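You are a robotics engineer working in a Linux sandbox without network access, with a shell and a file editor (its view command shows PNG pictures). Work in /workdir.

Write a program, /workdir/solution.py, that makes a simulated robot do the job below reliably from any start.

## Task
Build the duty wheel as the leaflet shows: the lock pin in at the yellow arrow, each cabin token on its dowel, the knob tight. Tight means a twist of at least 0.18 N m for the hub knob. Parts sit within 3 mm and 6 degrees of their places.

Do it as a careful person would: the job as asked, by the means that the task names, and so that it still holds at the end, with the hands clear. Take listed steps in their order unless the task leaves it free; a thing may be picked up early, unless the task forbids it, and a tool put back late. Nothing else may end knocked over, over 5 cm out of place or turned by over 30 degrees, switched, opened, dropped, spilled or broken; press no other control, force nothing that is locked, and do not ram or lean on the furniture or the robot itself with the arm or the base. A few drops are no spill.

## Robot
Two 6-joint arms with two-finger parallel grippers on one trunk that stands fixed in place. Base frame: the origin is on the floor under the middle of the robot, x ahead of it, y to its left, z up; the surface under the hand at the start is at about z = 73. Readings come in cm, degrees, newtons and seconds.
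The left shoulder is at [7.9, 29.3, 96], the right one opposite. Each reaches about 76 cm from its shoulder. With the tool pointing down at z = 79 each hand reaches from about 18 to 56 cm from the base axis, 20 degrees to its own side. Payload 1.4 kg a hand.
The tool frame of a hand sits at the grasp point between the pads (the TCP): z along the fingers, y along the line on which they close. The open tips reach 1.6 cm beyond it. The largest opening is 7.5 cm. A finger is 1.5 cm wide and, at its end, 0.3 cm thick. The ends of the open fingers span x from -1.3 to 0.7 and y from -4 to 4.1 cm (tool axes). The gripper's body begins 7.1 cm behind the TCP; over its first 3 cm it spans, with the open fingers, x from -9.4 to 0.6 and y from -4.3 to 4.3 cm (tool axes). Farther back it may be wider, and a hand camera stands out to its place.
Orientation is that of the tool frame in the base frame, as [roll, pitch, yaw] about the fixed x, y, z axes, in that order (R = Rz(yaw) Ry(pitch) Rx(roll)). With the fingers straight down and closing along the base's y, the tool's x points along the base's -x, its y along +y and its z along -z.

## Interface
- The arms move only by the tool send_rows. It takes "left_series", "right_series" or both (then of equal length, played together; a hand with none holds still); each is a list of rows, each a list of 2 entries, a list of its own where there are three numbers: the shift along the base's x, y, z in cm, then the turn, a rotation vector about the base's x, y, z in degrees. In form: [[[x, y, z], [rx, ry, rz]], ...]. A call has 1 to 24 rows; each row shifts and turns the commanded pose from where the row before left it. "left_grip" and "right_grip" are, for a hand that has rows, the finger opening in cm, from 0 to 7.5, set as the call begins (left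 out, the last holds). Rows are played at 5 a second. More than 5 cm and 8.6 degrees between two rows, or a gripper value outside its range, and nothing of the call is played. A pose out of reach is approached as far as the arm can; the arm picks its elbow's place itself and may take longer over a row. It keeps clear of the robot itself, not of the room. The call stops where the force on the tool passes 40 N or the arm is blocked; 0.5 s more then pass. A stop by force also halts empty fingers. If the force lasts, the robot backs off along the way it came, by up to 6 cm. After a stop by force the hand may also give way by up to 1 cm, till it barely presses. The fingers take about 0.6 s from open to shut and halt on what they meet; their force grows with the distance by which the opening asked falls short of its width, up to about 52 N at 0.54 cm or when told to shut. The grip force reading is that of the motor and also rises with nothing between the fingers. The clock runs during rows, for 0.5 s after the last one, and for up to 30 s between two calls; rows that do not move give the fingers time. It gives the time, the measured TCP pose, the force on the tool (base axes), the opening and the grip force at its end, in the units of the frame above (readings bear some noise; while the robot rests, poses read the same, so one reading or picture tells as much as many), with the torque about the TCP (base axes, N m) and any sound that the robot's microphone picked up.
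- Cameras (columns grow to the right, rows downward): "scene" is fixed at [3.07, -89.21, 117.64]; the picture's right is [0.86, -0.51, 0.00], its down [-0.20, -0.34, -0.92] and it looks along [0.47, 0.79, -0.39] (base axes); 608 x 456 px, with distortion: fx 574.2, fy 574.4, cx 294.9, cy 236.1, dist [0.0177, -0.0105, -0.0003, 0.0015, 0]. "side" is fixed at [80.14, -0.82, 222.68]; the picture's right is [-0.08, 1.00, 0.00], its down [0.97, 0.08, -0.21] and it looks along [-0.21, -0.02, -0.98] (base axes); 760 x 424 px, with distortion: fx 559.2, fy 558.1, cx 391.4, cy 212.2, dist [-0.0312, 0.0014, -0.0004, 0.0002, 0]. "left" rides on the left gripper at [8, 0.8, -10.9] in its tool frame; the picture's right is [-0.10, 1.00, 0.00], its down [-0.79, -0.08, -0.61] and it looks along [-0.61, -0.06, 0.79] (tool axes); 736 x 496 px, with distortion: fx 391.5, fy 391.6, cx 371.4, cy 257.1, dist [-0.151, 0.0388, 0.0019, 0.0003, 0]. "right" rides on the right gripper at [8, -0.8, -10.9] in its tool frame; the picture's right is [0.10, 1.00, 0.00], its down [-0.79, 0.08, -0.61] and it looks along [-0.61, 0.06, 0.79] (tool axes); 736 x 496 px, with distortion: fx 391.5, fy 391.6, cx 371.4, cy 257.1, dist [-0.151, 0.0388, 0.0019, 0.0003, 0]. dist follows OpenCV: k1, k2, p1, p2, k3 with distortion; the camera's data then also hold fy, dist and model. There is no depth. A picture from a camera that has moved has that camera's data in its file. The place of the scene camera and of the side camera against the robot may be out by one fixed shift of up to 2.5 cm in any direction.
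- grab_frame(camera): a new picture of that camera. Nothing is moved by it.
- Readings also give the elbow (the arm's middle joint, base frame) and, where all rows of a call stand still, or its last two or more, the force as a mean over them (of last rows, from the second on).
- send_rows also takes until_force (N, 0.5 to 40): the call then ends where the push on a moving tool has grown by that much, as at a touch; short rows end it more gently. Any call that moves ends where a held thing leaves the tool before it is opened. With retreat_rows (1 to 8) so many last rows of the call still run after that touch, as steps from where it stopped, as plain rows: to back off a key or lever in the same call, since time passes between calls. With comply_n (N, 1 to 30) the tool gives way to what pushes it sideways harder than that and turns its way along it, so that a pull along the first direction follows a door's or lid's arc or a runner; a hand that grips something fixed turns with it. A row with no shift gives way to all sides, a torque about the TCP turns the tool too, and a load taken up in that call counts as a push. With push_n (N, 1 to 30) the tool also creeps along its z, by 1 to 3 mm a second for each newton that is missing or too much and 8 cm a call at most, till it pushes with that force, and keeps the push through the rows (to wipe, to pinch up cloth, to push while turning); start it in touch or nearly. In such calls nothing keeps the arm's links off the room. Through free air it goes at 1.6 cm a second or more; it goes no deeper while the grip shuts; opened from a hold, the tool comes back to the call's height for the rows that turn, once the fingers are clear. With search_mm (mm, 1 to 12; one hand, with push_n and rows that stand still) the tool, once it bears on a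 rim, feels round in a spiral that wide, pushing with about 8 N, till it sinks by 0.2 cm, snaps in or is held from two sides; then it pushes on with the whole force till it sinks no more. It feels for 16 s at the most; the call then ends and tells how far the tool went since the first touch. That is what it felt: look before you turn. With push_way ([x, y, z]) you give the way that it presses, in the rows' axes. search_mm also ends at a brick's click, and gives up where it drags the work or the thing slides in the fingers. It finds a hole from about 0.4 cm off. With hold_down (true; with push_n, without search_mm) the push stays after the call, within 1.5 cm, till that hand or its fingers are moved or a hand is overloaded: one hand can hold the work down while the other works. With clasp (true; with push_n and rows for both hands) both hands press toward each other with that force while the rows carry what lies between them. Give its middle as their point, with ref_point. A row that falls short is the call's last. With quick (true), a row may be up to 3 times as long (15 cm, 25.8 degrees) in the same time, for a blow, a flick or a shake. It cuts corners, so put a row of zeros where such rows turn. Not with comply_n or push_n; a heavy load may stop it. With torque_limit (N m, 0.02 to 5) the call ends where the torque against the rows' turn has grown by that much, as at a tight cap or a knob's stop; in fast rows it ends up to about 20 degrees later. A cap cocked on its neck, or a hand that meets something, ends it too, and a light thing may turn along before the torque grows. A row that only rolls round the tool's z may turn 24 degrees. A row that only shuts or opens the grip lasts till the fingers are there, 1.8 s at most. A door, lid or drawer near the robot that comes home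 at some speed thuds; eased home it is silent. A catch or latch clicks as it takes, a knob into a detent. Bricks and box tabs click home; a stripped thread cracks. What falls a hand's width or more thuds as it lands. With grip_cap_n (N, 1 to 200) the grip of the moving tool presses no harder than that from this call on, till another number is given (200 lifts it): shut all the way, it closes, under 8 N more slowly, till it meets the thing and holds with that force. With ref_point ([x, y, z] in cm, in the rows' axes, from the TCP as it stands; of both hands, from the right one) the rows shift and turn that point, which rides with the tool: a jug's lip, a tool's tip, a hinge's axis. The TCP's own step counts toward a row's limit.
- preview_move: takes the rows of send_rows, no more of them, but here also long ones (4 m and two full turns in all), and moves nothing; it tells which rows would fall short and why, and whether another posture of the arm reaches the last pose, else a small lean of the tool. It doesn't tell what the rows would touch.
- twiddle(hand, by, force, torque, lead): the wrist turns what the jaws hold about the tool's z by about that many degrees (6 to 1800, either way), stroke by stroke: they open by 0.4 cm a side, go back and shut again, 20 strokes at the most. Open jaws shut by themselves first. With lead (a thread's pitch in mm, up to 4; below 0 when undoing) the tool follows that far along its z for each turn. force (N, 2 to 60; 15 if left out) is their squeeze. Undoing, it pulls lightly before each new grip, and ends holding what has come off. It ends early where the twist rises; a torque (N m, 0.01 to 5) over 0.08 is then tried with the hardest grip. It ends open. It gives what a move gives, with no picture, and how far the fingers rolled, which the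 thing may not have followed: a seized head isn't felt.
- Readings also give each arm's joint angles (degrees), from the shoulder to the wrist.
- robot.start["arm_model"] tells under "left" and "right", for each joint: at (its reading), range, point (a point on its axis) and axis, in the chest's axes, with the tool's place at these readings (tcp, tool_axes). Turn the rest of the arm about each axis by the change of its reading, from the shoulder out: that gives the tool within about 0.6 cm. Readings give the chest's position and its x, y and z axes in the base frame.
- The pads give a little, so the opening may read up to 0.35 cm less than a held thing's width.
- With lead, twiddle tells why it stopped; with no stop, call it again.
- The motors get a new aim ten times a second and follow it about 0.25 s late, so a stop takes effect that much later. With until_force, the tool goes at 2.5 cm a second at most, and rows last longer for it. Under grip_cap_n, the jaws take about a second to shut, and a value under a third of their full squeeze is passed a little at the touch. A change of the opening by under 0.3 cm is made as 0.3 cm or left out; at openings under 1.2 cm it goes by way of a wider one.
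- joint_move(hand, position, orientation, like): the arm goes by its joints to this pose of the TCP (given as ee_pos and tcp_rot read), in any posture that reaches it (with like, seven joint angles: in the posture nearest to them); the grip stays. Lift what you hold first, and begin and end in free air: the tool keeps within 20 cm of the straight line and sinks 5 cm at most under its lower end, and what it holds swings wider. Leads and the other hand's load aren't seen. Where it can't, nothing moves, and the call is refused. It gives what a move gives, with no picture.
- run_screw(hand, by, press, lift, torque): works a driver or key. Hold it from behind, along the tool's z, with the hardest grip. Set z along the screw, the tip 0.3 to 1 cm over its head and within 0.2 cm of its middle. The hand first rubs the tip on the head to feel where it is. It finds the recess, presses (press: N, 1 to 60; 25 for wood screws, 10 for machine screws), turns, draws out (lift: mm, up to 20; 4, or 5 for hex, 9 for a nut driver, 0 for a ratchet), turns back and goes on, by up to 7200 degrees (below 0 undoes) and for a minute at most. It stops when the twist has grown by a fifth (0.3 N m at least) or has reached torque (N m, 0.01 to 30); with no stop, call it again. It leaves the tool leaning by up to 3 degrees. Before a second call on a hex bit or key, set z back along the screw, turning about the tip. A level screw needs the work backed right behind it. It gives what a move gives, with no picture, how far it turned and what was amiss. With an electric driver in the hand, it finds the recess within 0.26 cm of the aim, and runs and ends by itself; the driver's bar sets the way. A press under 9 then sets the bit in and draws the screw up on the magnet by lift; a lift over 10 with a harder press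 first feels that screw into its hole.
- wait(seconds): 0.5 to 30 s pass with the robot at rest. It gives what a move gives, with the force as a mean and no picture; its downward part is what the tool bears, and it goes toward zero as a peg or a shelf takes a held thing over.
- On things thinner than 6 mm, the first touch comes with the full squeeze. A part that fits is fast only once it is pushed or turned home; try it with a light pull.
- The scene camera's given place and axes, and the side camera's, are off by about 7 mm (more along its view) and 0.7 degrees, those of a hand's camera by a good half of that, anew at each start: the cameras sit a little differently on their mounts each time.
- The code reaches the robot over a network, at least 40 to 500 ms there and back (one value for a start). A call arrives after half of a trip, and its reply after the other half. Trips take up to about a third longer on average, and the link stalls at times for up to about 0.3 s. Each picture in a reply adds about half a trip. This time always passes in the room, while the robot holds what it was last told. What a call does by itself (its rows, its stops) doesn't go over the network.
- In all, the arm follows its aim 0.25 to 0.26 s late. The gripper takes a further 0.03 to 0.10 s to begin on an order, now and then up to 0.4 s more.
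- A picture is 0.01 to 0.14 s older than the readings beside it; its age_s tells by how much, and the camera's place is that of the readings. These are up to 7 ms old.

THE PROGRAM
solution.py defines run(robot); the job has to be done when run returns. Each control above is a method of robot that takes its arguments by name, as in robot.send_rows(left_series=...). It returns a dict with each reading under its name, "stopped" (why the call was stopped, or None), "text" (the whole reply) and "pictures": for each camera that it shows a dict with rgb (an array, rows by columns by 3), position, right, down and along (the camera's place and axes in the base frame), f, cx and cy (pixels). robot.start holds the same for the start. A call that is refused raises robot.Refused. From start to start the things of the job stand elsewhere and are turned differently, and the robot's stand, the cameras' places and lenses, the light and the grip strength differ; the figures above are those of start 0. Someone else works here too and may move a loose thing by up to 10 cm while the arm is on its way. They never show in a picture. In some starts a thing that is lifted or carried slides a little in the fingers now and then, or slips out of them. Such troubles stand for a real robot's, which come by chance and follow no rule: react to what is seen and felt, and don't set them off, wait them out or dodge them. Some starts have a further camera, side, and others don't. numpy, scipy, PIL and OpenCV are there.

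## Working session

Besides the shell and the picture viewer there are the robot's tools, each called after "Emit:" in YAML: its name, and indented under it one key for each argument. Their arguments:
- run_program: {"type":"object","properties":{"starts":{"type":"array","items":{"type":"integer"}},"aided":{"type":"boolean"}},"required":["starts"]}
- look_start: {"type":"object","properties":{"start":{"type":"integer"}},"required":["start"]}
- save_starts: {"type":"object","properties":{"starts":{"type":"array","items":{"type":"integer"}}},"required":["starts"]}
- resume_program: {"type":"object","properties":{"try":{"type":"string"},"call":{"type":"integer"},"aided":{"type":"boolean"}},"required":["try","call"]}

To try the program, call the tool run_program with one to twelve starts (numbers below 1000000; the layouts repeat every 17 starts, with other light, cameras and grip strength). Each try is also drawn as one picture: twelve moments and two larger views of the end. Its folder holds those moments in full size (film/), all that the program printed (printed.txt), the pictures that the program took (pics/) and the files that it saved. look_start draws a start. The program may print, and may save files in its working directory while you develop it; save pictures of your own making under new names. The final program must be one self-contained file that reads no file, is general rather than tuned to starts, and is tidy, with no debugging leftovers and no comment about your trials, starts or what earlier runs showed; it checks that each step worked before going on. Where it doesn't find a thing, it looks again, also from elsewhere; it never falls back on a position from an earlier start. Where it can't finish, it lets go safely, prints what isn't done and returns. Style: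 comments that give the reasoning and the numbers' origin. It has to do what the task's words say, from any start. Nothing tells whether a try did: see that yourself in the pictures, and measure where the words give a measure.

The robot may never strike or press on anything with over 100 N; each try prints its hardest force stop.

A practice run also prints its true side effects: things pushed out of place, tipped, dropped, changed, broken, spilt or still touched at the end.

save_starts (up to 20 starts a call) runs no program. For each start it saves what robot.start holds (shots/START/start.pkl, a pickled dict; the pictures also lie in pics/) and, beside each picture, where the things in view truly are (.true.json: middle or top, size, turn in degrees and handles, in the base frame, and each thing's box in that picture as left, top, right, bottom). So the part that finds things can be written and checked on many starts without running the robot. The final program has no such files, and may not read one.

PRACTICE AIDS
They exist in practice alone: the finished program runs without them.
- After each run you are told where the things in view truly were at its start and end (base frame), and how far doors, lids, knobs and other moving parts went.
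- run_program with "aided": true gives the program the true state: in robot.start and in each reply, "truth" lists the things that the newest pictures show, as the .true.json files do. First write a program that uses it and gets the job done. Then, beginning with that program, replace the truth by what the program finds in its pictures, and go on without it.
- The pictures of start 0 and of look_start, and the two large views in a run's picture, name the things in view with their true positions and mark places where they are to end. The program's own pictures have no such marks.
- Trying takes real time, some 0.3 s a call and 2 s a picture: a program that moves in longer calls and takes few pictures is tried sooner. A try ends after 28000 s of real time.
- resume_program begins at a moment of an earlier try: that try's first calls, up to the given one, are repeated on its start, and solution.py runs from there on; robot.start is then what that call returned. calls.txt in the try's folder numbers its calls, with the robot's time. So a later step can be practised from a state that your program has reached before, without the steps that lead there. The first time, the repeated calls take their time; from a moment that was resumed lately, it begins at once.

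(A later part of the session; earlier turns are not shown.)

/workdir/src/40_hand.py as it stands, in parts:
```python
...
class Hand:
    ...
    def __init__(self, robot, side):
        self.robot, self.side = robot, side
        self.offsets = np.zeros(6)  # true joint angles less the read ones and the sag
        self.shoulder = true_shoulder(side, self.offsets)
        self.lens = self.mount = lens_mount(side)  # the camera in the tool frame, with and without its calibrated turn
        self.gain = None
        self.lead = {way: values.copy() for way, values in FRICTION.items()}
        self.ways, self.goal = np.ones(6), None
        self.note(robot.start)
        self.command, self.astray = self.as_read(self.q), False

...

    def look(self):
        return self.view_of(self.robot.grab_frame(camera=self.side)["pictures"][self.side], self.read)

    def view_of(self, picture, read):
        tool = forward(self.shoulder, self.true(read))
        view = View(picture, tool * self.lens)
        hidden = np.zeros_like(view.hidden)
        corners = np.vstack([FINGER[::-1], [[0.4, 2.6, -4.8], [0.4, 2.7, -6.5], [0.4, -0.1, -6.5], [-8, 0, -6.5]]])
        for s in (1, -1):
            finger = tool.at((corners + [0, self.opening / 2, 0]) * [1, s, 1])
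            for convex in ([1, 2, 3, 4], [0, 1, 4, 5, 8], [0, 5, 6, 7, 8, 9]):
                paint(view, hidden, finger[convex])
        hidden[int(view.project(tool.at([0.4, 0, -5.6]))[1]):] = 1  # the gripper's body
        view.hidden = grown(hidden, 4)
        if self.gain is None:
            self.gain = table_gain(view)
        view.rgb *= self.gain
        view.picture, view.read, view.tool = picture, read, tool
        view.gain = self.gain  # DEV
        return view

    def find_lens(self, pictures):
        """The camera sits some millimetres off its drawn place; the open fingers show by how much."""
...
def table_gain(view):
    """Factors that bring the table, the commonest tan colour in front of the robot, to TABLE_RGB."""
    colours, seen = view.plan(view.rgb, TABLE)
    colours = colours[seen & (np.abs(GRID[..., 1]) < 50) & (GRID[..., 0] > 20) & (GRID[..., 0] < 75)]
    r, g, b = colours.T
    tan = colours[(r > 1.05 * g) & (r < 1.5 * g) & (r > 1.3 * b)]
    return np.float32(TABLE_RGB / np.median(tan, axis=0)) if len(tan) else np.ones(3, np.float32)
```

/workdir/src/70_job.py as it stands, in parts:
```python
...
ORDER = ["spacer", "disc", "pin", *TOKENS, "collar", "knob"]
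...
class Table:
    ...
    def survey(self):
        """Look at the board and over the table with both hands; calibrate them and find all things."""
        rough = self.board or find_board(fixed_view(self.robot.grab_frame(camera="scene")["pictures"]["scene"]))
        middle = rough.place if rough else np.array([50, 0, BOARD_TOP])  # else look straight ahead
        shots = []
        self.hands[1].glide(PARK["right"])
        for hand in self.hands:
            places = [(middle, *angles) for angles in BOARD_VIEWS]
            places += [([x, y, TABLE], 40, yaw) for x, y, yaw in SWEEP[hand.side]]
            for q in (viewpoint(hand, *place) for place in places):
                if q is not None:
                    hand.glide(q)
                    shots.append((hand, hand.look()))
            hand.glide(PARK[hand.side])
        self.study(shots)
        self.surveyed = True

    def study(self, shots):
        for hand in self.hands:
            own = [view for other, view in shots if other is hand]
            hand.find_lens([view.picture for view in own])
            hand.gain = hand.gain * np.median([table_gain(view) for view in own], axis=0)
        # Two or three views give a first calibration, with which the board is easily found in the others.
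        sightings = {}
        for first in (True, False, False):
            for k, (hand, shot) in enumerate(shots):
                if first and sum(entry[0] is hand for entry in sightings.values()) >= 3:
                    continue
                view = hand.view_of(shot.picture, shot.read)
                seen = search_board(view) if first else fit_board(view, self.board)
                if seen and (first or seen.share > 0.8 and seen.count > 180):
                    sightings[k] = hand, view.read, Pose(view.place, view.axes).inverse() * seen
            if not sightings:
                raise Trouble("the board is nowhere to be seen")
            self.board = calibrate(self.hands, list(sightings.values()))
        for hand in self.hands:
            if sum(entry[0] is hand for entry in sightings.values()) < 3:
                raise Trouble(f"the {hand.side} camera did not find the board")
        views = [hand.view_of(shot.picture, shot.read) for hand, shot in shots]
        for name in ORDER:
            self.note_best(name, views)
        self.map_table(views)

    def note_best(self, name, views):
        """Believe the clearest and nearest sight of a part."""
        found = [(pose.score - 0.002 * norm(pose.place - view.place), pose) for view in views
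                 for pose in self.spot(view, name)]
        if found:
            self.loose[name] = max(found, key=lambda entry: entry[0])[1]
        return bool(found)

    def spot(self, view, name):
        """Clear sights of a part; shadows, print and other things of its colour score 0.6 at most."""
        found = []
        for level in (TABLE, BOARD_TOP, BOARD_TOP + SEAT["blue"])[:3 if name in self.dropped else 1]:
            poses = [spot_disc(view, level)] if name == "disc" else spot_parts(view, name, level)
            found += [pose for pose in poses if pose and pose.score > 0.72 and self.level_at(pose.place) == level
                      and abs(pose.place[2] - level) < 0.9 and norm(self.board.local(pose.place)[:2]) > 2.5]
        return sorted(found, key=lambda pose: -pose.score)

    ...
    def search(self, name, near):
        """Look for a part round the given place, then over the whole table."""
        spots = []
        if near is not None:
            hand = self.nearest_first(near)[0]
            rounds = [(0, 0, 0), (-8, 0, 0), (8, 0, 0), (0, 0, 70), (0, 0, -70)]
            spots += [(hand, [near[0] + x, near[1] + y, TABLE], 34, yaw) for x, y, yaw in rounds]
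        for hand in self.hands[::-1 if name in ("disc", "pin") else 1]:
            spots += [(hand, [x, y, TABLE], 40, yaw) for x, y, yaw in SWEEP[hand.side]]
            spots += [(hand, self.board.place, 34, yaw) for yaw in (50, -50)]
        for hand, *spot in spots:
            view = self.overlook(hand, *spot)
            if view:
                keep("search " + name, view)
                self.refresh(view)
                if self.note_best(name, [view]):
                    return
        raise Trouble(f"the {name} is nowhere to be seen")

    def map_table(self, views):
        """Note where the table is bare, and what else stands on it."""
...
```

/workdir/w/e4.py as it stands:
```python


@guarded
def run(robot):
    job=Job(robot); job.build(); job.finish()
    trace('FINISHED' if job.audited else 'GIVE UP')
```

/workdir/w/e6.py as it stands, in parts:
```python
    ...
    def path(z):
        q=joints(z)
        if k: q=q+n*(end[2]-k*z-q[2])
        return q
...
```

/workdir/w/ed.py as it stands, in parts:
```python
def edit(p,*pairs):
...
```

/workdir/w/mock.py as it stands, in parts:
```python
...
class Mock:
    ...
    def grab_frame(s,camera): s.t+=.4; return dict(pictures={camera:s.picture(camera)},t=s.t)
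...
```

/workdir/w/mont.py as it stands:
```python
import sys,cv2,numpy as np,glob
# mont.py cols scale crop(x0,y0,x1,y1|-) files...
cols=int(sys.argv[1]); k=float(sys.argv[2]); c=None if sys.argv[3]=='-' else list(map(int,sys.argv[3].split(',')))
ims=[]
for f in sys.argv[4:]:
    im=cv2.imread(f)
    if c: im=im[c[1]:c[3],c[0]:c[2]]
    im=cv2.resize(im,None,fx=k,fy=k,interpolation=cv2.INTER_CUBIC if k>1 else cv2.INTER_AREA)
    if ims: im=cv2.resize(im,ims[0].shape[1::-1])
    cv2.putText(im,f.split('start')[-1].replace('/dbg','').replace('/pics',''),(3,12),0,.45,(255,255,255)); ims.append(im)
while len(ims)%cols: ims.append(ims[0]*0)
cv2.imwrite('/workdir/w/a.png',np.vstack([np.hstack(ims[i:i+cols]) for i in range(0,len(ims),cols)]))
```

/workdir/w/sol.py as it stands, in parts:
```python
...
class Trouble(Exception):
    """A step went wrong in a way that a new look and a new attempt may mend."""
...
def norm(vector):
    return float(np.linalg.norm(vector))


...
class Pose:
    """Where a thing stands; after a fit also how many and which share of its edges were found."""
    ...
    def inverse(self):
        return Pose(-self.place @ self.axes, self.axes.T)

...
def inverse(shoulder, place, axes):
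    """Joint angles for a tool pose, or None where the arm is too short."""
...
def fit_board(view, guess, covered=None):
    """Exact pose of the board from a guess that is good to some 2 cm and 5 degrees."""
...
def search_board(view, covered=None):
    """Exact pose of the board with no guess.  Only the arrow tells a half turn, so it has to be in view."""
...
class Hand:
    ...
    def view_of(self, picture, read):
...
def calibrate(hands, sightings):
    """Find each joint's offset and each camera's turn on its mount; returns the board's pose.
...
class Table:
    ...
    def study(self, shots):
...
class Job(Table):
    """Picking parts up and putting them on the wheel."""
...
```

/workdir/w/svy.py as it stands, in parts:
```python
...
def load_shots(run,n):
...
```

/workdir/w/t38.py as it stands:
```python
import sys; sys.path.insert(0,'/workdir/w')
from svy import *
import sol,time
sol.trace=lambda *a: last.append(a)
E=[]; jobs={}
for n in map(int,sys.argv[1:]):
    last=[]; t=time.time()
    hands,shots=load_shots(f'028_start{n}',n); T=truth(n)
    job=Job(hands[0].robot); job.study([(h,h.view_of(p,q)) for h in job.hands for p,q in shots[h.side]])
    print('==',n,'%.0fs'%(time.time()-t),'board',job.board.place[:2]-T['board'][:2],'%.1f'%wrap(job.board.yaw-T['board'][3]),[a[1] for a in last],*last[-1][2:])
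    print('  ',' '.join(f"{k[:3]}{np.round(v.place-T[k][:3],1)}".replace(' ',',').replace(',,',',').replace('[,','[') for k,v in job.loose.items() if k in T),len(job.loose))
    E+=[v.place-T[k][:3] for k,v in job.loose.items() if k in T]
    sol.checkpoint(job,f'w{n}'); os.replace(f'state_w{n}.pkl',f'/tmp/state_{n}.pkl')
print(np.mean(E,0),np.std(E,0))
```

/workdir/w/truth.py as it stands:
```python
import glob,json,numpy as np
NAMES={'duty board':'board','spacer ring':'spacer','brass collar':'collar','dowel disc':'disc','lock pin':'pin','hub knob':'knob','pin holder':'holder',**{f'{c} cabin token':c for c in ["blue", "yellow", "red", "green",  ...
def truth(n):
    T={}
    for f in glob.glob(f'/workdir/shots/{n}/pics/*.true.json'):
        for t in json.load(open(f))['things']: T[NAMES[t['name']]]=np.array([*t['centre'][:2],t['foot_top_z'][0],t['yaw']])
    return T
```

Emit:
run_program:
  starts: [51,53,54,55,56,57,59,60,62,65,66,67]

```text
start 51: the simulator could not run this start; take another

start 53: the program did not end by itself; ended at 100 s after 50 calls; force stops 0; side effects: none; picture: runs/031_start53/film.png
truly, at the start (base frame, cm): duty board middle [52.5, -6.0, 76.2], turned -90.0 degrees; spacer ring middle [57.6, 21.3, 73.4], turned 173.0 degrees; brass collar middle [64.7, 15.9, 73.4], turned 176.0 degrees; dowel disc middle [42.9, -39.9, 74.2], turned -119.0 degrees; lock pin middle [62.4, -23.4, 75.7], turned -3.0 degrees; blue cabin token middle [27.0, 21.1, 73.7], turned 122.0 degrees; yellow cabin token middle [48.7, 17.1, 73.7], turned -90.0 degrees; red cabin token middle [24.7, 31.1, 73.7], turned -136.0 degrees; green cabin token middle [30.1, 11.8, 73.7], turned -118.0 degrees; purple cabin token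 middle [51.7, 37.3, 73.7], turned -148.0 degrees; orange cabin token middle [39.4, 30.6, 73.7], turned 54.0 degrees; hub knob middle [61.9, 37.4, 74.1], turned -34.0 degrees; pin holder middle [62.5, -28.0, 74.6], turned -90.0 degrees
truly, at the end (base frame, cm): duty board middle [52.5, -6.0, 76.2], turned -90.0 degrees; spacer ring middle [57.6, 21.3, 73.4], turned 173.0 degrees; brass collar middle [64.7, 15.9, 73.4], turned 176.0 degrees; dowel disc middle [42.9, -39.9, 74.2], turned -119.0 degrees; lock pin middle [62.4, -23.4, 75.7], turned -3.0 degrees; blue cabin token middle [27.0, 21.1, 73.7], turned 122.0 degrees; yellow cabin token middle [48.7, 17.1, 73.7], turned -90.0 degrees; red cabin token middle [24.7, 31.1, 73.7], turned -136.0 degrees; green cabin token middle [30.1, 11.8, 73.7], turned -118.0 degrees; purple cabin token middle [51.7, 37.3, 73.7], turned -148.0 degrees; orange cabin token middle [39.4, 30.6, 73.7], turned 54.0 degrees; hub knob middle [61.9, 37.4, 74.1], turned -34.0 degrees; pin holder middle [62.5, -28.0, 74.6], turned -90.0 degrees

start 54: the simulator could not run this start; take another

start 55: the program ran to its end; ended at 1052 s after 430 calls; force stops 0; side effects: none; picture: runs/031_start55/film.png
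truly, at the start (base frame, cm): duty board middle [52.5, -11.0, 76.2], turned -90.0 degrees; spacer ring middle [62.3, 9.9, 73.4], turned 177.0 degrees; brass collar middle [41.1, 20.0, 73.4], turned -9.0 degrees; dowel disc middle [35.2, -45.3, 74.2], turned 116.0 degrees; lock pin middle [68.7, -30.3, 75.7], turned -55.0 degrees; blue cabin token middle [24.9, 11.3, 73.7], turned 95.0 degrees; yellow cabin token middle [48.6, 9.6, 73.7], turned 76.0 degrees; red cabin token middle [41.5, 33.3, 73.7], turned -17.0 degrees; green cabin token middle [32.9, 4.5, 73.7], turned 46.0 degrees; purple cabin token middle [62.1, 27.6, 73.7], turned 92.0 degrees; orange cabin token middle [55.5, 9.4, 73.7], turned -101.0 degrees; hub knob middle [57.0, 20.6, 74.1], turned 128.0 degrees; pin holder middle [62.5, -33.0, 74.6], turned -90.0 degrees
truly, at the end (base frame, cm): duty board middle [52.5, -10.9, 76.2], turned -90.0 degrees; spacer ring middle [52.5, -10.9, 74.8], turned 148.0 degrees; brass collar middle [52.5, -10.9, 78.1], turned -42.0 degrees; dowel disc middle [52.5, -10.9, 76.5], turned -90.0 degrees; lock pin middle [61.1, -11.0, 76.2], turned -35.0 degrees; blue cabin token middle [58.2, -14.2, 76.8], turned 33.0 degrees; yellow cabin token middle [52.5, -17.5, 76.8], turned 47.0 degrees; red cabin token middle [46.8, -14.1, 76.8], turned -72.0 degrees; green cabin token middle [46.8, -7.6, 76.8], turned 21.0 degrees; purple cabin token middle [52.5, -4.3, 76.8], turned 58.0 degrees; orange cabin token middle [58.3, -7.6, 76.8], turned -132.0 degrees; hub knob middle [52.5, -10.9, 79.6], turned 81.0 degrees; pin holder middle [62.5, -33.0, 74.6], turned -90.0 degrees
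Trouble: the spacer is not where it was.
The knob was tightened to a reading of 0.44 N m.
The duty wheel is built.

start 56: the program ran to its end; ended at 1132 s after 426 calls; force stops 0; side effects: none; picture: runs/031_start56/film.png
truly, at the start (base frame, cm): duty board middle [52.0, 7.5, 76.2], turned -90.0 degrees; spacer ring middle [72.3, 36.2, 73.4], turned -161.0 degrees; brass collar middle [55.7, 36.0, 73.4], turned -111.0 degrees; dowel disc middle [44.5, -27.0, 74.2], turned 68.0 degrees; lock pin middle [68.3, -14.2, 75.7], turned -19.0 degrees; blue cabin token middle [42.4, 42.9, 73.7], turned 50.0 degrees; yellow cabin token middle [50.9, 27.7, 73.7], turned -89.0 degrees; red cabin token middle [25.5, 44.8, 73.7], turned -17.0 degrees; green cabin token middle [32.1, 32.7, 73.7], turned 80.0 degrees; purple cabin token middle [55.8, 45.5, 73.7], turned 172.0 degrees; orange cabin token middle [39.4, 33.4, 73.7], turned -73.0 degrees; hub knob middle [63.1, 51.5, 74.1], turned -172.0 degrees; pin holder middle [62.5, -18.0, 74.6], turned -90.0 degrees
truly, at the end (base frame, cm): duty board middle [62.6, 46.6, 76.2], turned -73.0 degrees; spacer ring middle [62.6, 46.6, 74.9], turned 169.0 degrees; brass collar middle [62.6, 46.6, 78.1], turned -127.0 degrees; dowel disc middle [62.6, 46.6, 76.5], turned -72.0 degrees; lock pin middle [70.8, 49.1, 76.2], turned 13.0 degrees; blue cabin token middle [69.0, 45.2, 76.8], turned 48.0 degrees; yellow cabin token middle [64.6, 40.3, 76.8], turned -102.0 degrees; red cabin token middle [58.2, 41.7, 76.9], turned -71.0 degrees; green cabin token middle [56.1, 48.0, 76.9], turned 66.0 degrees; purple cabin token middle [60.5, 52.9, 76.8], turned 150.0 degrees; orange cabin token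 middle [67.0, 51.5, 76.8], turned -83.0 degrees; hub knob middle [62.6, 46.6, 80.3], turned 161.0 degrees; pin holder middle [62.5, -18.0, 74.6], turned -90.0 degrees
Trouble: the red is not where it was.
Trouble: the board is not where it was.
Trouble: the knob is not where it was.
Trouble: the board is nowhere to be seen.
Trouble: the board is nowhere to be seen.
Not done: the knob is not on, the knob is not tight.

start 57: the simulator could not run this start; take another

start 59: the program ran to its end; ended at 1206 s after 489 calls; force stops 0; side effects: none; picture: runs/031_start59/film.png
truly, at the start (base frame, cm): duty board middle [50.6, -2.5, 76.2], turned -91.0 degrees; spacer ring middle [55.6, 21.0, 73.4], turned 154.0 degrees; brass collar middle [69.1, 25.1, 73.4], turned 99.0 degrees; dowel disc middle [43.7, -38.1, 74.2], turned 153.0 degrees; lock pin middle [71.2, -25.6, 75.7], turned -64.0 degrees; blue cabin token middle [22.8, 28.7, 73.7], turned -33.0 degrees; yellow cabin token middle [47.2, 19.7, 73.7], turned -165.0 degrees; red cabin token middle [29.2, 36.0, 73.7], turned 94.0 degrees; green cabin token middle [26.1, 18.5, 73.7], turned -152.0 degrees; purple cabin token middle [40.4, 42.2, 73.7], turned 169.0 degrees; orange cabin token middle [48.1, 31.0, 73.7], turned 156.0 degrees; hub knob middle [59.4, 33.4, 74.1], turned -12.0 degrees; pin holder middle [62.5, -23.0, 74.6], turned -90.0 degrees
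truly, at the end (base frame, cm): duty board middle [50.6, -2.3, 76.2], turned -91.0 degrees; spacer ring middle [50.7, -2.3, 74.8], turned 128.0 degrees; brass collar middle [50.7, -2.3, 78.1], turned 69.0 degrees; dowel disc middle [50.6, -2.4, 76.5], turned -90.0 degrees; lock pin middle [59.2, -2.4, 76.2], turned -45.0 degrees; blue cabin token middle [56.4, -5.7, 76.8], turned -113.0 degrees; yellow cabin token middle [50.7, -9.0, 76.8], turned 169.0 degrees; red cabin token middle [44.9, -5.7, 76.8], turned -3.0 degrees; green cabin token middle [44.9, 0.9, 76.8], turned -127.0 degrees; purple cabin token middle [50.6, 4.2, 76.8], turned 117.0 degrees; orange cabin token middle [56.3, 1.0, 76.8], turned 124.0 degrees; hub knob middle [50.6, -2.3, 79.6], turned -72.0 degrees; pin holder middle [62.5, -23.0, 74.6], turned -90.0 degrees
Trouble: the right arm was stopped: out of reach.
Trouble: the right hand does not get to its place.
The knob was tightened to a reading of 0.40 N m.
The duty wheel is built.

start 60: the program ran to its end; ended at 1184 s after 456 calls; force stops 0; side effects: none; picture: runs/031_start60/film.png
truly, at the start (base frame, cm): duty board middle [52.4, -1.6, 76.2], turned -88.0 degrees; spacer ring middle [56.2, 26.1, 73.4], turned 134.0 degrees; brass collar middle [66.7, 19.3, 73.4], turned -75.0 degrees; dowel disc middle [35.8, -35.4, 74.2], turned 102.0 degrees; lock pin middle [59.5, -26.4, 76.3], turned -15.0 degrees; blue cabin token middle [31.2, 24.0, 73.7], turned -81.0 degrees; yellow cabin token middle [46.2, 21.7, 73.7], turned 117.0 degrees; red cabin token middle [20.9, 38.7, 73.7], turned -81.0 degrees; green cabin token middle [24.1, 4.8, 73.7], turned -141.0 degrees; purple cabin token middle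 [56.1, 40.2, 73.7], turned -147.0 degrees; orange cabin token middle [43.2, 30.1, 73.7], turned -40.0 degrees; hub knob middle [64.7, 26.8, 74.1], turned -92.0 degrees; pin holder middle [55.7, -25.1, 74.6], turned -69.0 degrees
truly, at the end (base frame, cm): duty board middle [51.8, -1.3, 76.2], turned -88.0 degrees; spacer ring middle [51.8, -1.2, 74.8], turned 107.0 degrees; brass collar middle [51.8, -1.2, 78.1], turned -99.0 degrees; dowel disc middle [51.8, -1.2, 76.5], turned -87.0 degrees; lock pin middle [60.4, -0.9, 76.2], turned 10.0 degrees; blue cabin token middle [57.6, -4.3, 76.8], turned -119.0 degrees; yellow cabin token middle [52.2, -7.8, 76.8], turned 88.0 degrees; red cabin token middle [46.3, -4.8, 76.8], turned 172.0 degrees; green cabin token middle [45.9, 1.8, 76.8], turned -102.0 degrees; purple cabin token middle [51.4, 5.4, 76.8], turned 173.0 degrees; orange cabin token middle [57.3, 2.4, 76.8], turned -69.0 degrees; hub knob middle [51.8, -1.3, 79.6], turned -137.0 degrees; pin holder middle [55.5, -25.2, 74.6], turned -71.0 degrees
The knob was tightened to a reading of 0.41 N m.
The duty wheel is built.

start 62: the simulator could not run this start; take another

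start 65: the simulator could not run this start; take another

start 66: the program ran to its end; ended at 1357 s after 557 calls; force stops 0; side effects: none; picture: runs/031_start66/film.png
truly, at the start (base frame, cm): duty board middle [51.0, -11.4, 76.2], turned -94.0 degrees; spacer ring middle [24.2, 5.9, 73.4], turned -4.0 degrees; brass collar middle [41.9, 17.4, 73.4], turned 107.0 degrees; dowel disc middle [42.3, -42.7, 74.2], turned 62.0 degrees; lock pin middle [70.3, -15.9, 75.7], turned 172.0 degrees; blue cabin token middle [31.5, 9.4, 73.7], turned 72.0 degrees; yellow cabin token middle [62.7, 11.9, 73.7], turned 162.0 degrees; red cabin token middle [36.5, 24.6, 73.7], turned 30.0 degrees; green cabin token middle [46.1, 10.4, 73.7], turned -144.0 degrees; purple cabin token middle [53.0, 38.4, 73.7], turned -93.0 degrees; orange cabin token middle [54.7, 15.4, 73.7], turned -69.0 degrees; hub knob middle [56.7, 22.2, 74.1], turned 9.0 degrees; pin holder middle [62.5, -33.0, 74.6], turned -90.0 degrees
truly, at the end (base frame, cm): duty board middle [51.0, -11.4, 76.2], turned -94.0 degrees; spacer ring middle [51.0, -11.4, 74.8], turned 4.0 degrees; brass collar middle [50.9, -11.4, 78.1], turned 75.0 degrees; dowel disc middle [50.9, -11.4, 76.5], turned -95.0 degrees; lock pin middle [59.5, -12.0, 76.2], turned -176.0 degrees; blue cabin token middle [56.4, -15.1, 76.8], turned 29.0 degrees; yellow cabin token middle [50.4, -17.9, 76.8], turned 95.0 degrees; red cabin token middle [45.0, -14.2, 76.8], turned -11.0 degrees; green cabin token middle [45.5, -7.6, 76.8], turned -161.0 degrees; purple cabin token middle [51.5, -4.8, 76.8], turned -141.0 degrees; orange cabin token middle [56.9, -8.5, 76.8], turned -89.0 degrees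; hub knob middle [51.0, -11.4, 79.6], turned -47.0 degrees; pin holder middle [62.5, -33.0, 74.6], turned -90.0 degrees
Trouble: the yellow is not where it was.
Trouble: the yellow is not where it was.
Trouble: the yellow is not where it was.
Trouble: the yellow is not where it was.
Trouble: the yellow is not where it was.
Trouble: the orange is not where it was.
The knob was tightened to a reading of 0.42 N m.
The duty wheel is built.

start 67: the simulator could not run this start; take another
```

```bash
cd /workdir; ls -d runs/031*; ls runs/031_start53 runs/031_start51 2>&1 | head -30; cat runs/031_start53/trace.txt runs/031_start53/printed.txt; tail -3 runs/031_start53/calls.txt; free -m; df -h /workdir /tmp | cat; du -sh runs; awk '/put_knob1/,0' runs/031_start56/trace.txt | grep -v held | cut -c1-170 | head -70
```

```text
runs/031_start51
runs/031_start53
runs/031_start54
runs/031_start55
runs/031_start56
runs/031_start57
runs/031_start59
runs/031_start60
runs/031_start62
runs/031_start65
runs/031_start66
runs/031_start67
runs/031_start51:
pics
printed.txt
solution.py
state_find_parts1.pkl
trace.txt

runs/031_start53:
calls.txt
film
film.png
pics
printed.txt
solution.py
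state_find_parts1.pkl
trace.txt
[0 0s] CHECKPOINT find_parts1
[50 100s] calibration [3, 3] [0.06 0.06 0.05 0.1  0.04 0.18] [-0.45 -0.85  0.44 -0.2   2.76 -0.78] [-0.49 -1.09  0.77  1.4   1.56  1.4 ]
[50 100s] calibration [10, 9] [0.09 0.11 0.09 0.32 0.17 0.19] [-0.46 -0.58 -0.01 -0.09  2.84 -1.56] [-0.22 -1.02  0.85  1.71  1.87  0.47]
[50 100s] calibration [10, 9] [0.08 0.11 0.09 0.32 0.17 0.19] [-0.47 -0.58 -0.01 -0.08  2.84 -1.53] [-0.2  -1.02  0.85  1.71  1.87  0.47]
48 94.6 s send_rows
49 95.8 s grab_frame
50 99.7 s send_rows
               total        used        free      shared  buff/cache   available
Mem:            3984         371        2888          13         960        3613
Swap:              0           0           0
Filesystem      Size  Used Avail Use% Mounted on
/dev/vda        252G  9.2G   72G  12% /
/dev/vda        252G  9.2G   72G  12% /
5.7G	runs
[319 810s] CHECKPOINT put_knob1
[319 810s] ===== knob 1.22 left 35 21.39 -21.74 None
[321 816s] far [63.02 51.7  72.71] 0.90
[323 821s] near [63.17 51.85 72.62] 0.98 miss [ 0.14 -0.05 -0.33] J3 64
[325 826s] near [63.23 51.86 72.63] 0.89 miss [ 0.08  0.08 -0.12] J3 62
[326 829s] grip 3.25 43.60
[329 836s]   at [-0.01 -0.11  3.88] lean 1.05 wheel [51.95  7.23 74.39] 0.35 0.95 504 F [2.7, -1.7, -0.5] J3 96
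[331 842s]   at [ 0.31 -0.5   1.64] lean 0.72 wheel [51.98  7.49 74.12] 0.34 0.92 549 F [0.4, -0.9, 1.0] J3 95
[333 846s]   at [ 0.54 -0.16  1.57] lean 0.16 wheel [51.96  7.52 74.12] 0.37 0.92 553 F [0.8, -1.0, 1.0] J3 95
[335 853s]   at [ 0.15 -0.12  0.78] lean 0.32 wheel [52.1   7.5  74.05] 0.40 0.92 644 F [-3.4, 1.5, 7.7] J3 96
[335 853s] MISSED
[337 858s]   at [-0.15  0.05  1.48] lean 0.01 wheel [52.1   7.52 74.2 ] 0.23 0.90 598 F [0.1, 0.4, 0.3] J3 98
[339 864s]   at [ 0.2  -0.09  0.76] lean 0.67 wheel [52.07  7.48 74.09] 0.42 0.92 646 F [-1.1, -1.7, 4.3] J3 98
[339 864s] MISSED
[341 869s]   at [0.08 0.04 1.85] lean 0.25 wheel [52.07  7.49 74.13] 0.30 0.92 567 F [0.0, -0.2, 2.1] J3 97
[343 874s]   at [ 0.15 -0.11  0.69] lean 0.68 wheel [52.11  7.49 74.09] 0.39 0.93 655 F [-1.1, 0.7, 5.5] J3 98
[343 874s] MISSED
[345 880s]   at [ 0.39 -0.41  1.67] lean 0.05 wheel [51.71  7.66 74.17] 0.34 0.95 564 F [1.4, -0.4, 1.0] J3 97
[347 885s]   at [-0.02 -0.15  1.63] lean 0.05 wheel [51.71  7.66 74.14] 0.33 0.95 592 F [0.8, -0.5, 1.4] J3 98
[349 890s]   at [ 0.19 -0.09  0.7 ] lean 0.39 wheel [51.65  7.65 74.05] 0.37 0.93 654 F [-0.4, 0.4, 5.7] J3 99
[349 890s] MISSED
[351 896s]   at [0.19 0.24 1.7 ] lean 0.06 wheel [51.49  7.62 74.14] 0.29 0.94 597 F [0.0, -0.1, 1.3] J3 99
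[353 902s]   at [ 0.2  -0.11  0.7 ] lean 0.69 wheel [51.48  7.75 74.07] 0.41 0.94 659 F [-1.6, -2.2, 3.8] J3 100
[353 902s] MISSED
[355 906s]   at [ 0.58 -0.35  1.61] lean 0.29 wheel [51.02  7.92 74.13] 0.35 0.95 560 F [0.5, -0.5, 1.4] J3 98
[357 911s]   at [0.23 0.   1.66] lean 0.06 wheel [51.    7.94 74.12] 0.40 0.94 582 F [-0.1, -0.2, 0.9] J3 100
[359 917s]   at [ 0.13 -0.07  0.72] lean 0.06 wheel [51.19  7.86 74.23] 0.16 0.94 658 F [-0.7, -0.4, 5.1] J3 100
[359 917s] MISSED
[361 922s]   at [ 0.08 -0.06  0.73] lean 2.07 wheel [50.19  8.24 74.17] 0.20 0.92 641 F [-0.1, -2.1, 6.7] J3 101
[363 927s]   at [ 0.06 -0.05  0.72] lean 2.58 wheel [49.12  8.73 74.21] 0.11 0.94 659 F [-0.9, -1.9, 6.3] J3 104
[365 933s]   at [ 0.05 -0.05  0.73] lean 2.81 wheel [47.89  9.22 74.25] 0.10 0.94 661 F [-0.7, -1.5, 5.0] J3 108
[367 938s] TROUBLE the board is not where it was
[376 961s] TROUBLE the knob is not where it was
[401 1042s] TROUBLE the board is nowhere to be seen
[425 1125s] TROUBLE the board is nowhere to be seen
[426 1132s] GIVE UP
```

```bash
cd /workdir && for n in 51 54 57 62 65 67; do echo "== $n: $(wc -l < runs/031_start$n/trace.txt) lines; $(ls runs/031_start$n/pics | wc -l) pics; $(cat runs/031_start$n/printed.txt | head -3)"; tail -2 runs/031_start$n/trace.txt | cut -c1-100; ls -l --time-style=full-iso runs/031_start$n/trace.txt | cut -d' ' -f6,7; done; dmesg 2>/dev/null | grep -i -e oom -e killed | tail -10; cat > /tmp/t.py <<'E'
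import sys,resource,time; sys.path.insert(0,'/workdir/w')
from svy import *
import sol; sol.trace=lambda *a:0
hands,shots=load_shots('028_start36',36); job=Job(hands[0].robot)
print(resource.getrusage(0).ru_maxrss/1e3); t=time.process_time()
job.study([(h,h.view_of(p,q)) for h in job.hands for p,q in shots[h.side]])
print(resource.getrusage(0).ru_maxrss/1e3,'MB',time.process_time()-t,'s')
E
python /tmp/t.py
```

```text
== 51: 4 lines; 56 pics; 
[50 106s] calibration [9, 10] [0.08 0.13 0.12 0.25 0.15 0.18] [ 0.28 -0.68  0.64 -1.03 -0.52  1.8 ] 
[50 106s] calibration [9, 10] [0.08 0.14 0.11 0.25 0.15 0.18] [ 0.27 -0.7   0.64 -1.02 -0.52  1.81] 
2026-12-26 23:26:05.436292929
== 54: 4 lines; 56 pics; 
[50 95s] calibration [10, 7] [0.08 0.13 0.09 0.24 0.1  0.17] [-0.05 -0.68 -0.39  3.33 -0.29  0.44] [
[50 95s] calibration [10, 8] [0.08 0.13 0.09 0.27 0.12 0.17] [-0.02 -0.67 -0.39  3.32 -0.29  0.43] [
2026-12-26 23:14:30.808263631
== 57: 1 lines; 56 pics; 
[0 0s] CHECKPOINT find_parts1
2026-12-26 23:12:17.436098133
== 62: 4 lines; 56 pics; 
[50 106s] calibration [10, 9] [0.1  0.12 0.11 0.28 0.18 0.17] [-0.14 -0.76  0.11  4.11 -0.2   2.05] 
[50 106s] calibration [10, 9] [0.1  0.12 0.11 0.28 0.18 0.17] [-0.14 -0.76  0.11  4.11 -0.2   2.05] 
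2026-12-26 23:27:45.528297151
== 65: 4 lines; 56 pics; 
[50 100s] calibration [10, 10] [0.08 0.17 0.1  0.26 0.1  0.22] [ 0.73 -0.33 -0.51 -1.77 -2.47 -0.09]
[50 100s] calibration [10, 10] [0.08 0.17 0.1  0.26 0.1  0.22] [ 0.74 -0.32 -0.51 -1.78 -2.48 -0.11]
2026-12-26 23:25:59.476292677
== 67: 1 lines; 56 pics; 
[0 0s] CHECKPOINT find_parts1
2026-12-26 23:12:21.856484315
127.272
1070.072 MB 13.991284472 s
```

```bash
cd /workdir && python - <<'E'
import sys; sys.path.insert(0,'w')
from ed import edit
edit('src/70_job.py',
('''shots.append((hand, hand.look()))''','''shots.append((hand, hand.picture(), hand.read))'''),
(('''    def study(self, shots):''','''    def spot(self'''),
'''    def study(self, shots):
        """A view takes 40 MB once it is analysed, so only the pictures are kept and each view is made as needed."""
        def views(hands=self.hands):
            return (hand.view_of(picture, read) for hand, picture, read in shots if hand in hands)

        for hand in self.hands:
            hand.find_lens([picture for other, picture, _ in shots if other is hand])
            hand.gain = hand.gain * np.median([table_gain(view) for view in views([hand])], axis=0)
        # Three views give a first calibration, with which the board is easily found in the others.
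        sightings = {}
        for first in (True, False, False):
            for k, (hand, picture, read) in enumerate(shots):
                if first and sum(entry[0] is hand for entry in sightings.values()) >= 3:
                    continue
                view = hand.view_of(picture, read)
                seen = search_board(view) if first else fit_board(view, self.board)
                if seen and (first or seen.share > 0.8 and seen.count > 180):
                    sightings[k] = hand, read, Pose(view.place, view.axes).inverse() * seen
            if not sightings:
                raise Trouble("the board is nowhere to be seen")
            self.board = calibrate(self.hands, list(sightings.values()))
        for hand in self.hands:
            if sum(entry[0] is hand for entry in sightings.values()) < 3:
                raise Trouble(f"the {hand.side} camera did not find the board")
        self.note_best(ORDER, views())
        self.map_table(views())

    def note_best(self, names, views):
        """Believe the clearest and nearest sight of each part."""
        found = [(pose.score - 0.002 * norm(pose.place - view.place), name, pose)
                 for view in views for name in names for pose in self.spot(view, name)]
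        self.loose.update((name, pose) for _, name, pose in sorted(found, key=lambda entry: entry[0]))

'''),
('''                if self.note_best(name, [view]):
                    return''','''                self.note_best([name], [view])
                if name in self.loose:
                    return'''))
edit('src/40_hand.py',
('''    def look(self):
        return self.view_of(self.robot.grab_frame(camera=self.side)["pictures"][self.side], self.read)
''','''    def picture(self):
        return self.robot.grab_frame(camera=self.side)["pictures"][self.side]

    def look(self):
        return self.view_of(self.picture(), self.read)
'''),
('''        if self.gain is None:
            self.gain = table_gain(view)
''',''),
('''        self.gain = None
''','''        self.gain = np.ones(3, np.float32)  # balances the camera's colours
'''),
('''        view.picture, view.read, view.tool = picture, read, tool
        view.gain = self.gain  # DEV
''','''        view.tool = tool
        view.gain, view.picture = self.gain, picture  # DEV
'''))
edit('w/t38.py',("[(h,h.view_of(p,q)) for h","[(h,p,q) for h"))
E
sed -i 's/(h,h.view_of(p,q)) for/(h,p,q) for/' /tmp/t.py; bash w/build.sh w/e4.py; python /tmp/t.py; grep -n "def table_gain" -A8 src/40_hand.py
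for n in 55 56 59 60 66; do echo == $n; grep -B6 -A0 TROUBLE runs/031_start$n/trace.txt | grep -v -e held -e CHECKPOINT | cut -c1-150 | head -48; done
```

```text
127.496
194.46 MB 13.956528594000002 s
284:def table_gain(view):
285-    """Factors that bring the table, the commonest tan colour in front of the robot, to TABLE_RGB."""
286-    colours, seen = view.plan(view.rgb, TABLE)
287-    colours = colours[seen & (np.abs(GRID[..., 1]) < 50) & (GRID[..., 0] > 20) & (GRID[..., 0] < 75)]
288-    r, g, b = colours.T
289-    tan = colours[(r > 1.05 * g) & (r < 1.5 * g) & (r > 1.3 * b)]
290-    return np.float32(TABLE_RGB / np.median(tan, axis=0)) if len(tan) else np.ones(3, np.float32)
== 55
[50 85s] calibration [3, 3] [0.06 0.07 0.08 0.13 0.1  0.14] [ 0.68  0.28 -0.63 -0.58 -0.97  2.3 ] [ 0.32 -1.16  0.7   0.1  -0.68 -1.65]
[50 85s] calibration [8, 10] [0.06 0.08 0.1  0.31 0.11 0.18] [ 0.56 -0.09 -0.29 -0.58 -1.07  3.  ] [ 0.18 -0.79  0.36  0.09 -0.18 -1.11]
[50 85s] calibration [9, 10] [0.06 0.09 0.09 0.34 0.11 0.17] [ 0.49 -0.35 -0.27 -0.18 -1.16  3.17] [ 0.24 -0.79  0.36  0.09 -0.18 -1.11]
[50 85s] ===== spacer 2.19 left 40 -24.85 -41.43 None
[52 88s] far [62.09  9.63 72.57] 0.90
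[54 93s] TROUBLE the spacer is not where it was
== 56
[205 546s]   at [-0.01 -0.04 -0.02] lean 0.21 wheel [52.05  7.33 74.22] 0.61 0.81 235 F [0.8, -0.4, 2.4] J3 63
[209 553s] done yellow [ 0.03  0.02 -0.06] 1.64 0.98 0.98
[209 553s] ===== red 0.71 left 8 71.33 -33.71 None
[211 560s] far [25.31 45.32 72.82] 1.00
[213 565s] near [25.37 45.35 72.66] 1.00 miss [ 0.32 -0.15  0.12] J3 141
[215 570s] TROUBLE the red is not where it was
--
[361 922s]   at [ 0.08 -0.06  0.73] lean 2.07 wheel [50.19  8.24 74.17] 0.20 0.92 641 F [-0.1, -2.1, 6.7] J3 101
[363 927s]   at [ 0.06 -0.05  0.72] lean 2.58 wheel [49.12  8.73 74.21] 0.11 0.94 659 F [-0.9, -1.9, 6.3] J3 104
[365 933s]   at [ 0.05 -0.05  0.73] lean 2.81 wheel [47.89  9.22 74.25] 0.10 0.94 661 F [-0.7, -1.5, 5.0] J3 108
[367 938s] TROUBLE the board is not where it was
[376 961s] TROUBLE the knob is not where it was
[401 1042s] TROUBLE the board is nowhere to be seen
[425 1125s] TROUBLE the board is nowhere to be seen
== 59
[139 342s]   at [ 0.2   0.16 -0.01] lean 0.56 wheel [50.47 -2.08 74.12] 0.56 0.73 163 F [0.1, 0.4, 1.4] J3 85
[143 348s] done pin [-0.05 -0.02 -0.04] -0.94 0.86 0.89
[143 348s] ===== blue 2.34 right 50 115.91 26.89 None
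[145 353s] far [21.82 29.25 73.73] 1.00
[146 357s] TROUBLE the right arm was stopped: out of reach
--
[372 882s] done knob [-0.1   0.   -0.02] 4.64 0.73 0.79
[372 882s]    miss [-0.91 -0.82 -0.89] board [50.97 -1.36 74.4 ] -87.74
[378 902s] grip 3.34 4.80
[380 910s]    stroke [ 0.36 -0.5  -0.  ] [ 0.47 -0.62 -0.38] F [3.5, 2.2, -1.3] T [0.09, -0.11, 0.12] 7.20
[384 919s] done knob [-0.09  0.01  0.06] 4.65 0.73 0.78
[384 919s]    miss [-0.71 -0.23  1.06] board [51.19 -1.27 74.4 ] -88.45
[390 942s] TROUBLE the right hand does not get to its place
== 60
== 66
[158 386s]   at [-0.02 -0.03 -0.01] lean 0.32 wheel [ 51.07 -11.06  74.32] 0.96 0.90 202 F [0.0, -0.2, 1.3] J3 59
[162 394s] done blue [-0.01  0.02 -0.03] 1.67 1.00 1.00
[162 394s] ===== yellow 2.51 left 50 -31.61 -35.02 None
[165 402s] far [62.54 11.66 72.33] 1.00
[167 407s] TROUBLE the yellow is not where it was
[171 415s] ===== yellow 2.46 left 50 -16.71 -35.02 None
[173 419s] far [62.63 12.07 72.37] 0.98
[175 423s] near [62.65 12.09 72.32] 0.62 miss [ 0.1   0.13 -0.15] J3 79
[177 428s] TROUBLE the yellow is not where it was
[181 436s] ===== yellow 3.64 left 50 -46.69 -35.02 None
[183 441s] TROUBLE the yellow is not where it was
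[187 449s] ===== yellow 4.46 left 50 -16.72 -35.02 None
[189 453s] far [62.54 12.15 72.3 ] 0.98
[191 458s] near [62.67 12.07 72.27] 0.35 miss [ 0.11 -0.11 -0.27] J3 80
[193 463s] TROUBLE the yellow is not where it was
[199 474s] moved knob [56.73 21.98 72.94] [64.39 20.88 73.68]
[203 481s] moved knob [64.39 20.88 73.68] [57.7  22.24 72.98]
[203 481s] ===== yellow 2.02 left 40 -16.74 -61.14 [ 28. -15.  73.]
[205 493s] TROUBLE the yellow is not where it was
--
[333 806s]   at [0.07 0.   0.05] lean 0.16 wheel [ 51.18 -11.41  73.97] 0.25 0.94 433 F [-0.9, -1.0, 2.2] J3 65
[337 813s] done purple [ 0.02  0.04 -0.02] 1.68 1.00 1.00
[337 813s] ===== orange 2.20 left 50 -30.26 -50.57 None
[339 817s] far [54.47 15.54 72.46] 1.00
[341 823s] TROUBLE the orange is not where it was
```

```bash
cd /workdir && python w/mont.py 3 0.62 - runs/031_start55/dbg/0054.jpg runs/031_start56/dbg/0215.jpg runs/031_start66/dbg/{0165,0167,0175,0177,0183,0205,0341}.jpg
```

```text
(no output)
```

View /workdir/w/a.png

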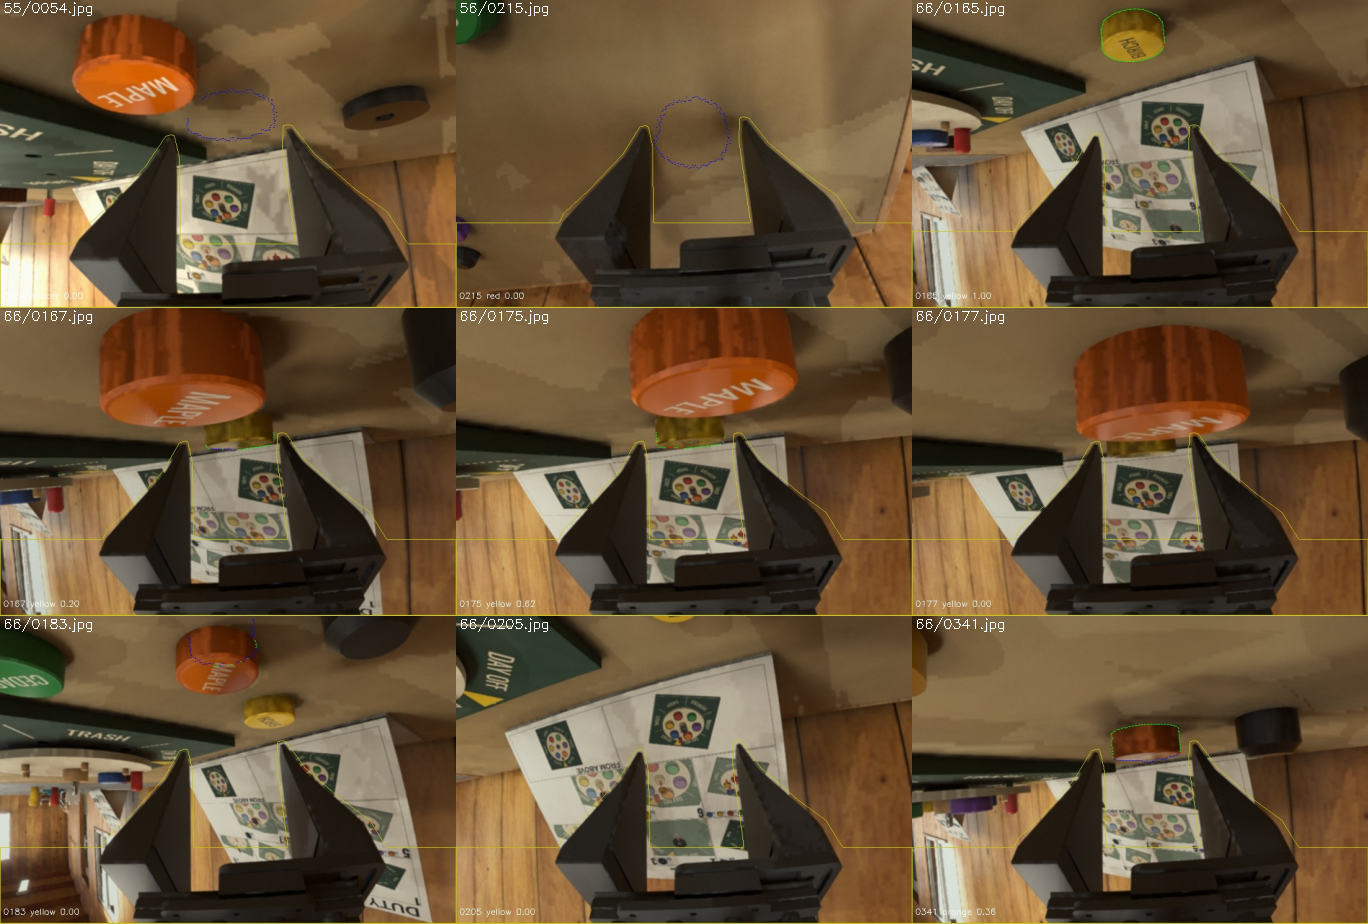

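```bash
cd /workdir && awk '/tighten_knob1/,0' runs/031_start59/trace.txt | cut -c1-170 | head -48; grep -h "^\[.*screw" runs/031_start*/trace.txt; ls runs/031_start66/dbg | grep jpg | awk -F. '$1>=178 && $1<=209'|tr '\n' ' '; python w/mont.py 3 0.62 - runs/031_start66/dbg/{0181,0187,0197,0199,0201,0203}.jpg
```

```text
[335 782s] CHECKPOINT tighten_knob1
[335 782s] screw right 8 -47.25 112.75
[338 793s] done knob [-0.04  0.01 -0.02] 4.78 0.70 0.76
[341 803s] done knob [-0.02  0.01  0.03] 4.82 0.65 0.69
[341 803s]    miss [-0.25 -0.11 -0.22] board [50.49 -1.62 74.4 ] -90.51
[342 806s] grip 3.31 8.30
[344 813s]    stroke [0. 0. 0.] [ 0.44 -0.64 -0.01] F [5.6, 2.2, 1.0] T [-0.08, 0.08, 0.04] 8.50
[346 814s] done knob [0.05 0.01 0.01] 4.77 0.63 0.67
[349 822s] done knob [-0.02  0.02  0.01] 4.78 0.63 0.69
[349 822s]    miss [0.62 0.52 0.54] board [50.48 -1.69 74.4 ] -90.60
[354 836s] grip 3.34 7.20
[356 843s]    stroke [ 0.41 -0.54  0.  ] [ 0.49 -0.68  0.08] F [2.6, 2.5, -0.3] T [0.03, 0.04, 0.08] 7.70
[358 844s] done knob [ 0.05  0.03 -0.01] 4.71 0.65 0.70
[361 852s] done knob [-0.02  0.03  0.02] 4.73 0.71 0.77
[361 852s]    miss [0.72 0.49 0.1 ] board [50.9 -1.4 74.4] -90.62
[366 866s] grip 3.36 6.30
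[368 873s]    stroke [ 0.36 -0.5  -0.  ] [ 0.24 -0.83 -1.32] F [5.6, 3.5, -3.0] T [0.13, -0.04, 0.05] 5.80
[372 882s] done knob [-0.1   0.   -0.02] 4.64 0.73 0.79
[372 882s]    miss [-0.91 -0.82 -0.89] board [50.97 -1.36 74.4 ] -87.74
[378 902s] grip 3.34 4.80
[380 910s]    stroke [ 0.36 -0.5  -0.  ] [ 0.47 -0.62 -0.38] F [3.5, 2.2, -1.3] T [0.09, -0.11, 0.12] 7.20
[384 919s] done knob [-0.09  0.01  0.06] 4.65 0.73 0.78
[384 919s]    miss [-0.71 -0.23  1.06] board [51.19 -1.27 74.4 ] -88.45
[390 942s] TROUBLE the right hand does not get to its place
[392 946s] CHECKPOINT tighten_knob2
[392 946s] screw right 15 -36.38 103.62
[394 949s] done knob [-0.09  0.03  0.04] 4.67 0.67 0.73
[398 961s] done knob [0.01 0.11 0.1 ] 4.76 0.65 0.74
[398 961s]    miss [-0.58  0.07 -0.33] board [50.66 -1.57 74.4 ] -88.85
[404 978s] grip 3.34 8.10
[405 984s]    stroke [0. 0. 0.] [ 0.07 -0.28  0.01] F [-2.8, -3.5, -0.2] T [0.04, 0.04, 0.07] 8.80
[407 986s] done knob [-0.05  0.04 -0.1 ] 4.58 0.77 0.81
[409 992s] done knob [-0.09  0.02 -0.01] 4.60 0.80 0.84
[409 992s]    miss [ 0.1  -0.48 -0.18] board [50.65 -1.91 74.4 ] -89.29
[411 996s] grip 3.31 5.20
[412 1002s]    stroke [ 0.17 -0.45 -0.  ] [ 0.55 -0.53  0.07] F [-3.9, -3.5, 0.0] T [0.0, -0.08, 0.07] 5.30
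[414 1003s] done knob [-0.05  0.04 -0.02] 4.53 0.81 0.89
[416 1010s] done knob [-0.09  0.01  0.01] 4.55 0.83 0.90
[416 1010s]    miss [0.   0.14 0.12] board [50.65 -2.   74.4 ] -89.26
[418 1013s] grip 3.34 7.80
[419 1019s]    stroke [ 0.09 -0.3  -0.  ] [-0.17  0.2  -0.54] F [-3.2, -1.4, -0.4] T [-0.07, 0.09, 0.09] 7.50
[422 1026s] done knob [-0.09  0.02  0.01] 4.50 0.83 0.93
[422 1026s]    miss [-0.09  0.04  0.09] board [50.64 -2.   74.4 ] -89.35
[424 1030s] grip 3.36 7.40
[425 1036s]    stroke [ 0.09 -0.3  -0.  ] [-0.05  0.09 -0.13] F [-4.4, -2.8, 1.1] T [0.0, 0.03, 0.08] 7.10
[428 1043s] done knob [-0.12 -0.   -0.03] 4.43 0.77 0.88
[428 1043s]    miss [ 0.05  0.14 -0.02] board [50.66 -1.99 74.4 ] -89.31
[429 1046s] grip 3.36 8.70
[322 762s] screw right 8 -77.50 122.50
[335 782s] screw right 8 -47.25 112.75
[392 946s] screw right 15 -36.38 103.62
[346 857s] screw right 30 -37.77 102.23
[421 1008s] screw right 0 -77.18 122.82
0181.jpg 0183.jpg 0187.jpg 0189.jpg 0191.jpg 0193.jpg 0197.jpg 0199.jpg 0201.jpg 0203.jpg 0205.jpg 0209.jpg 
```

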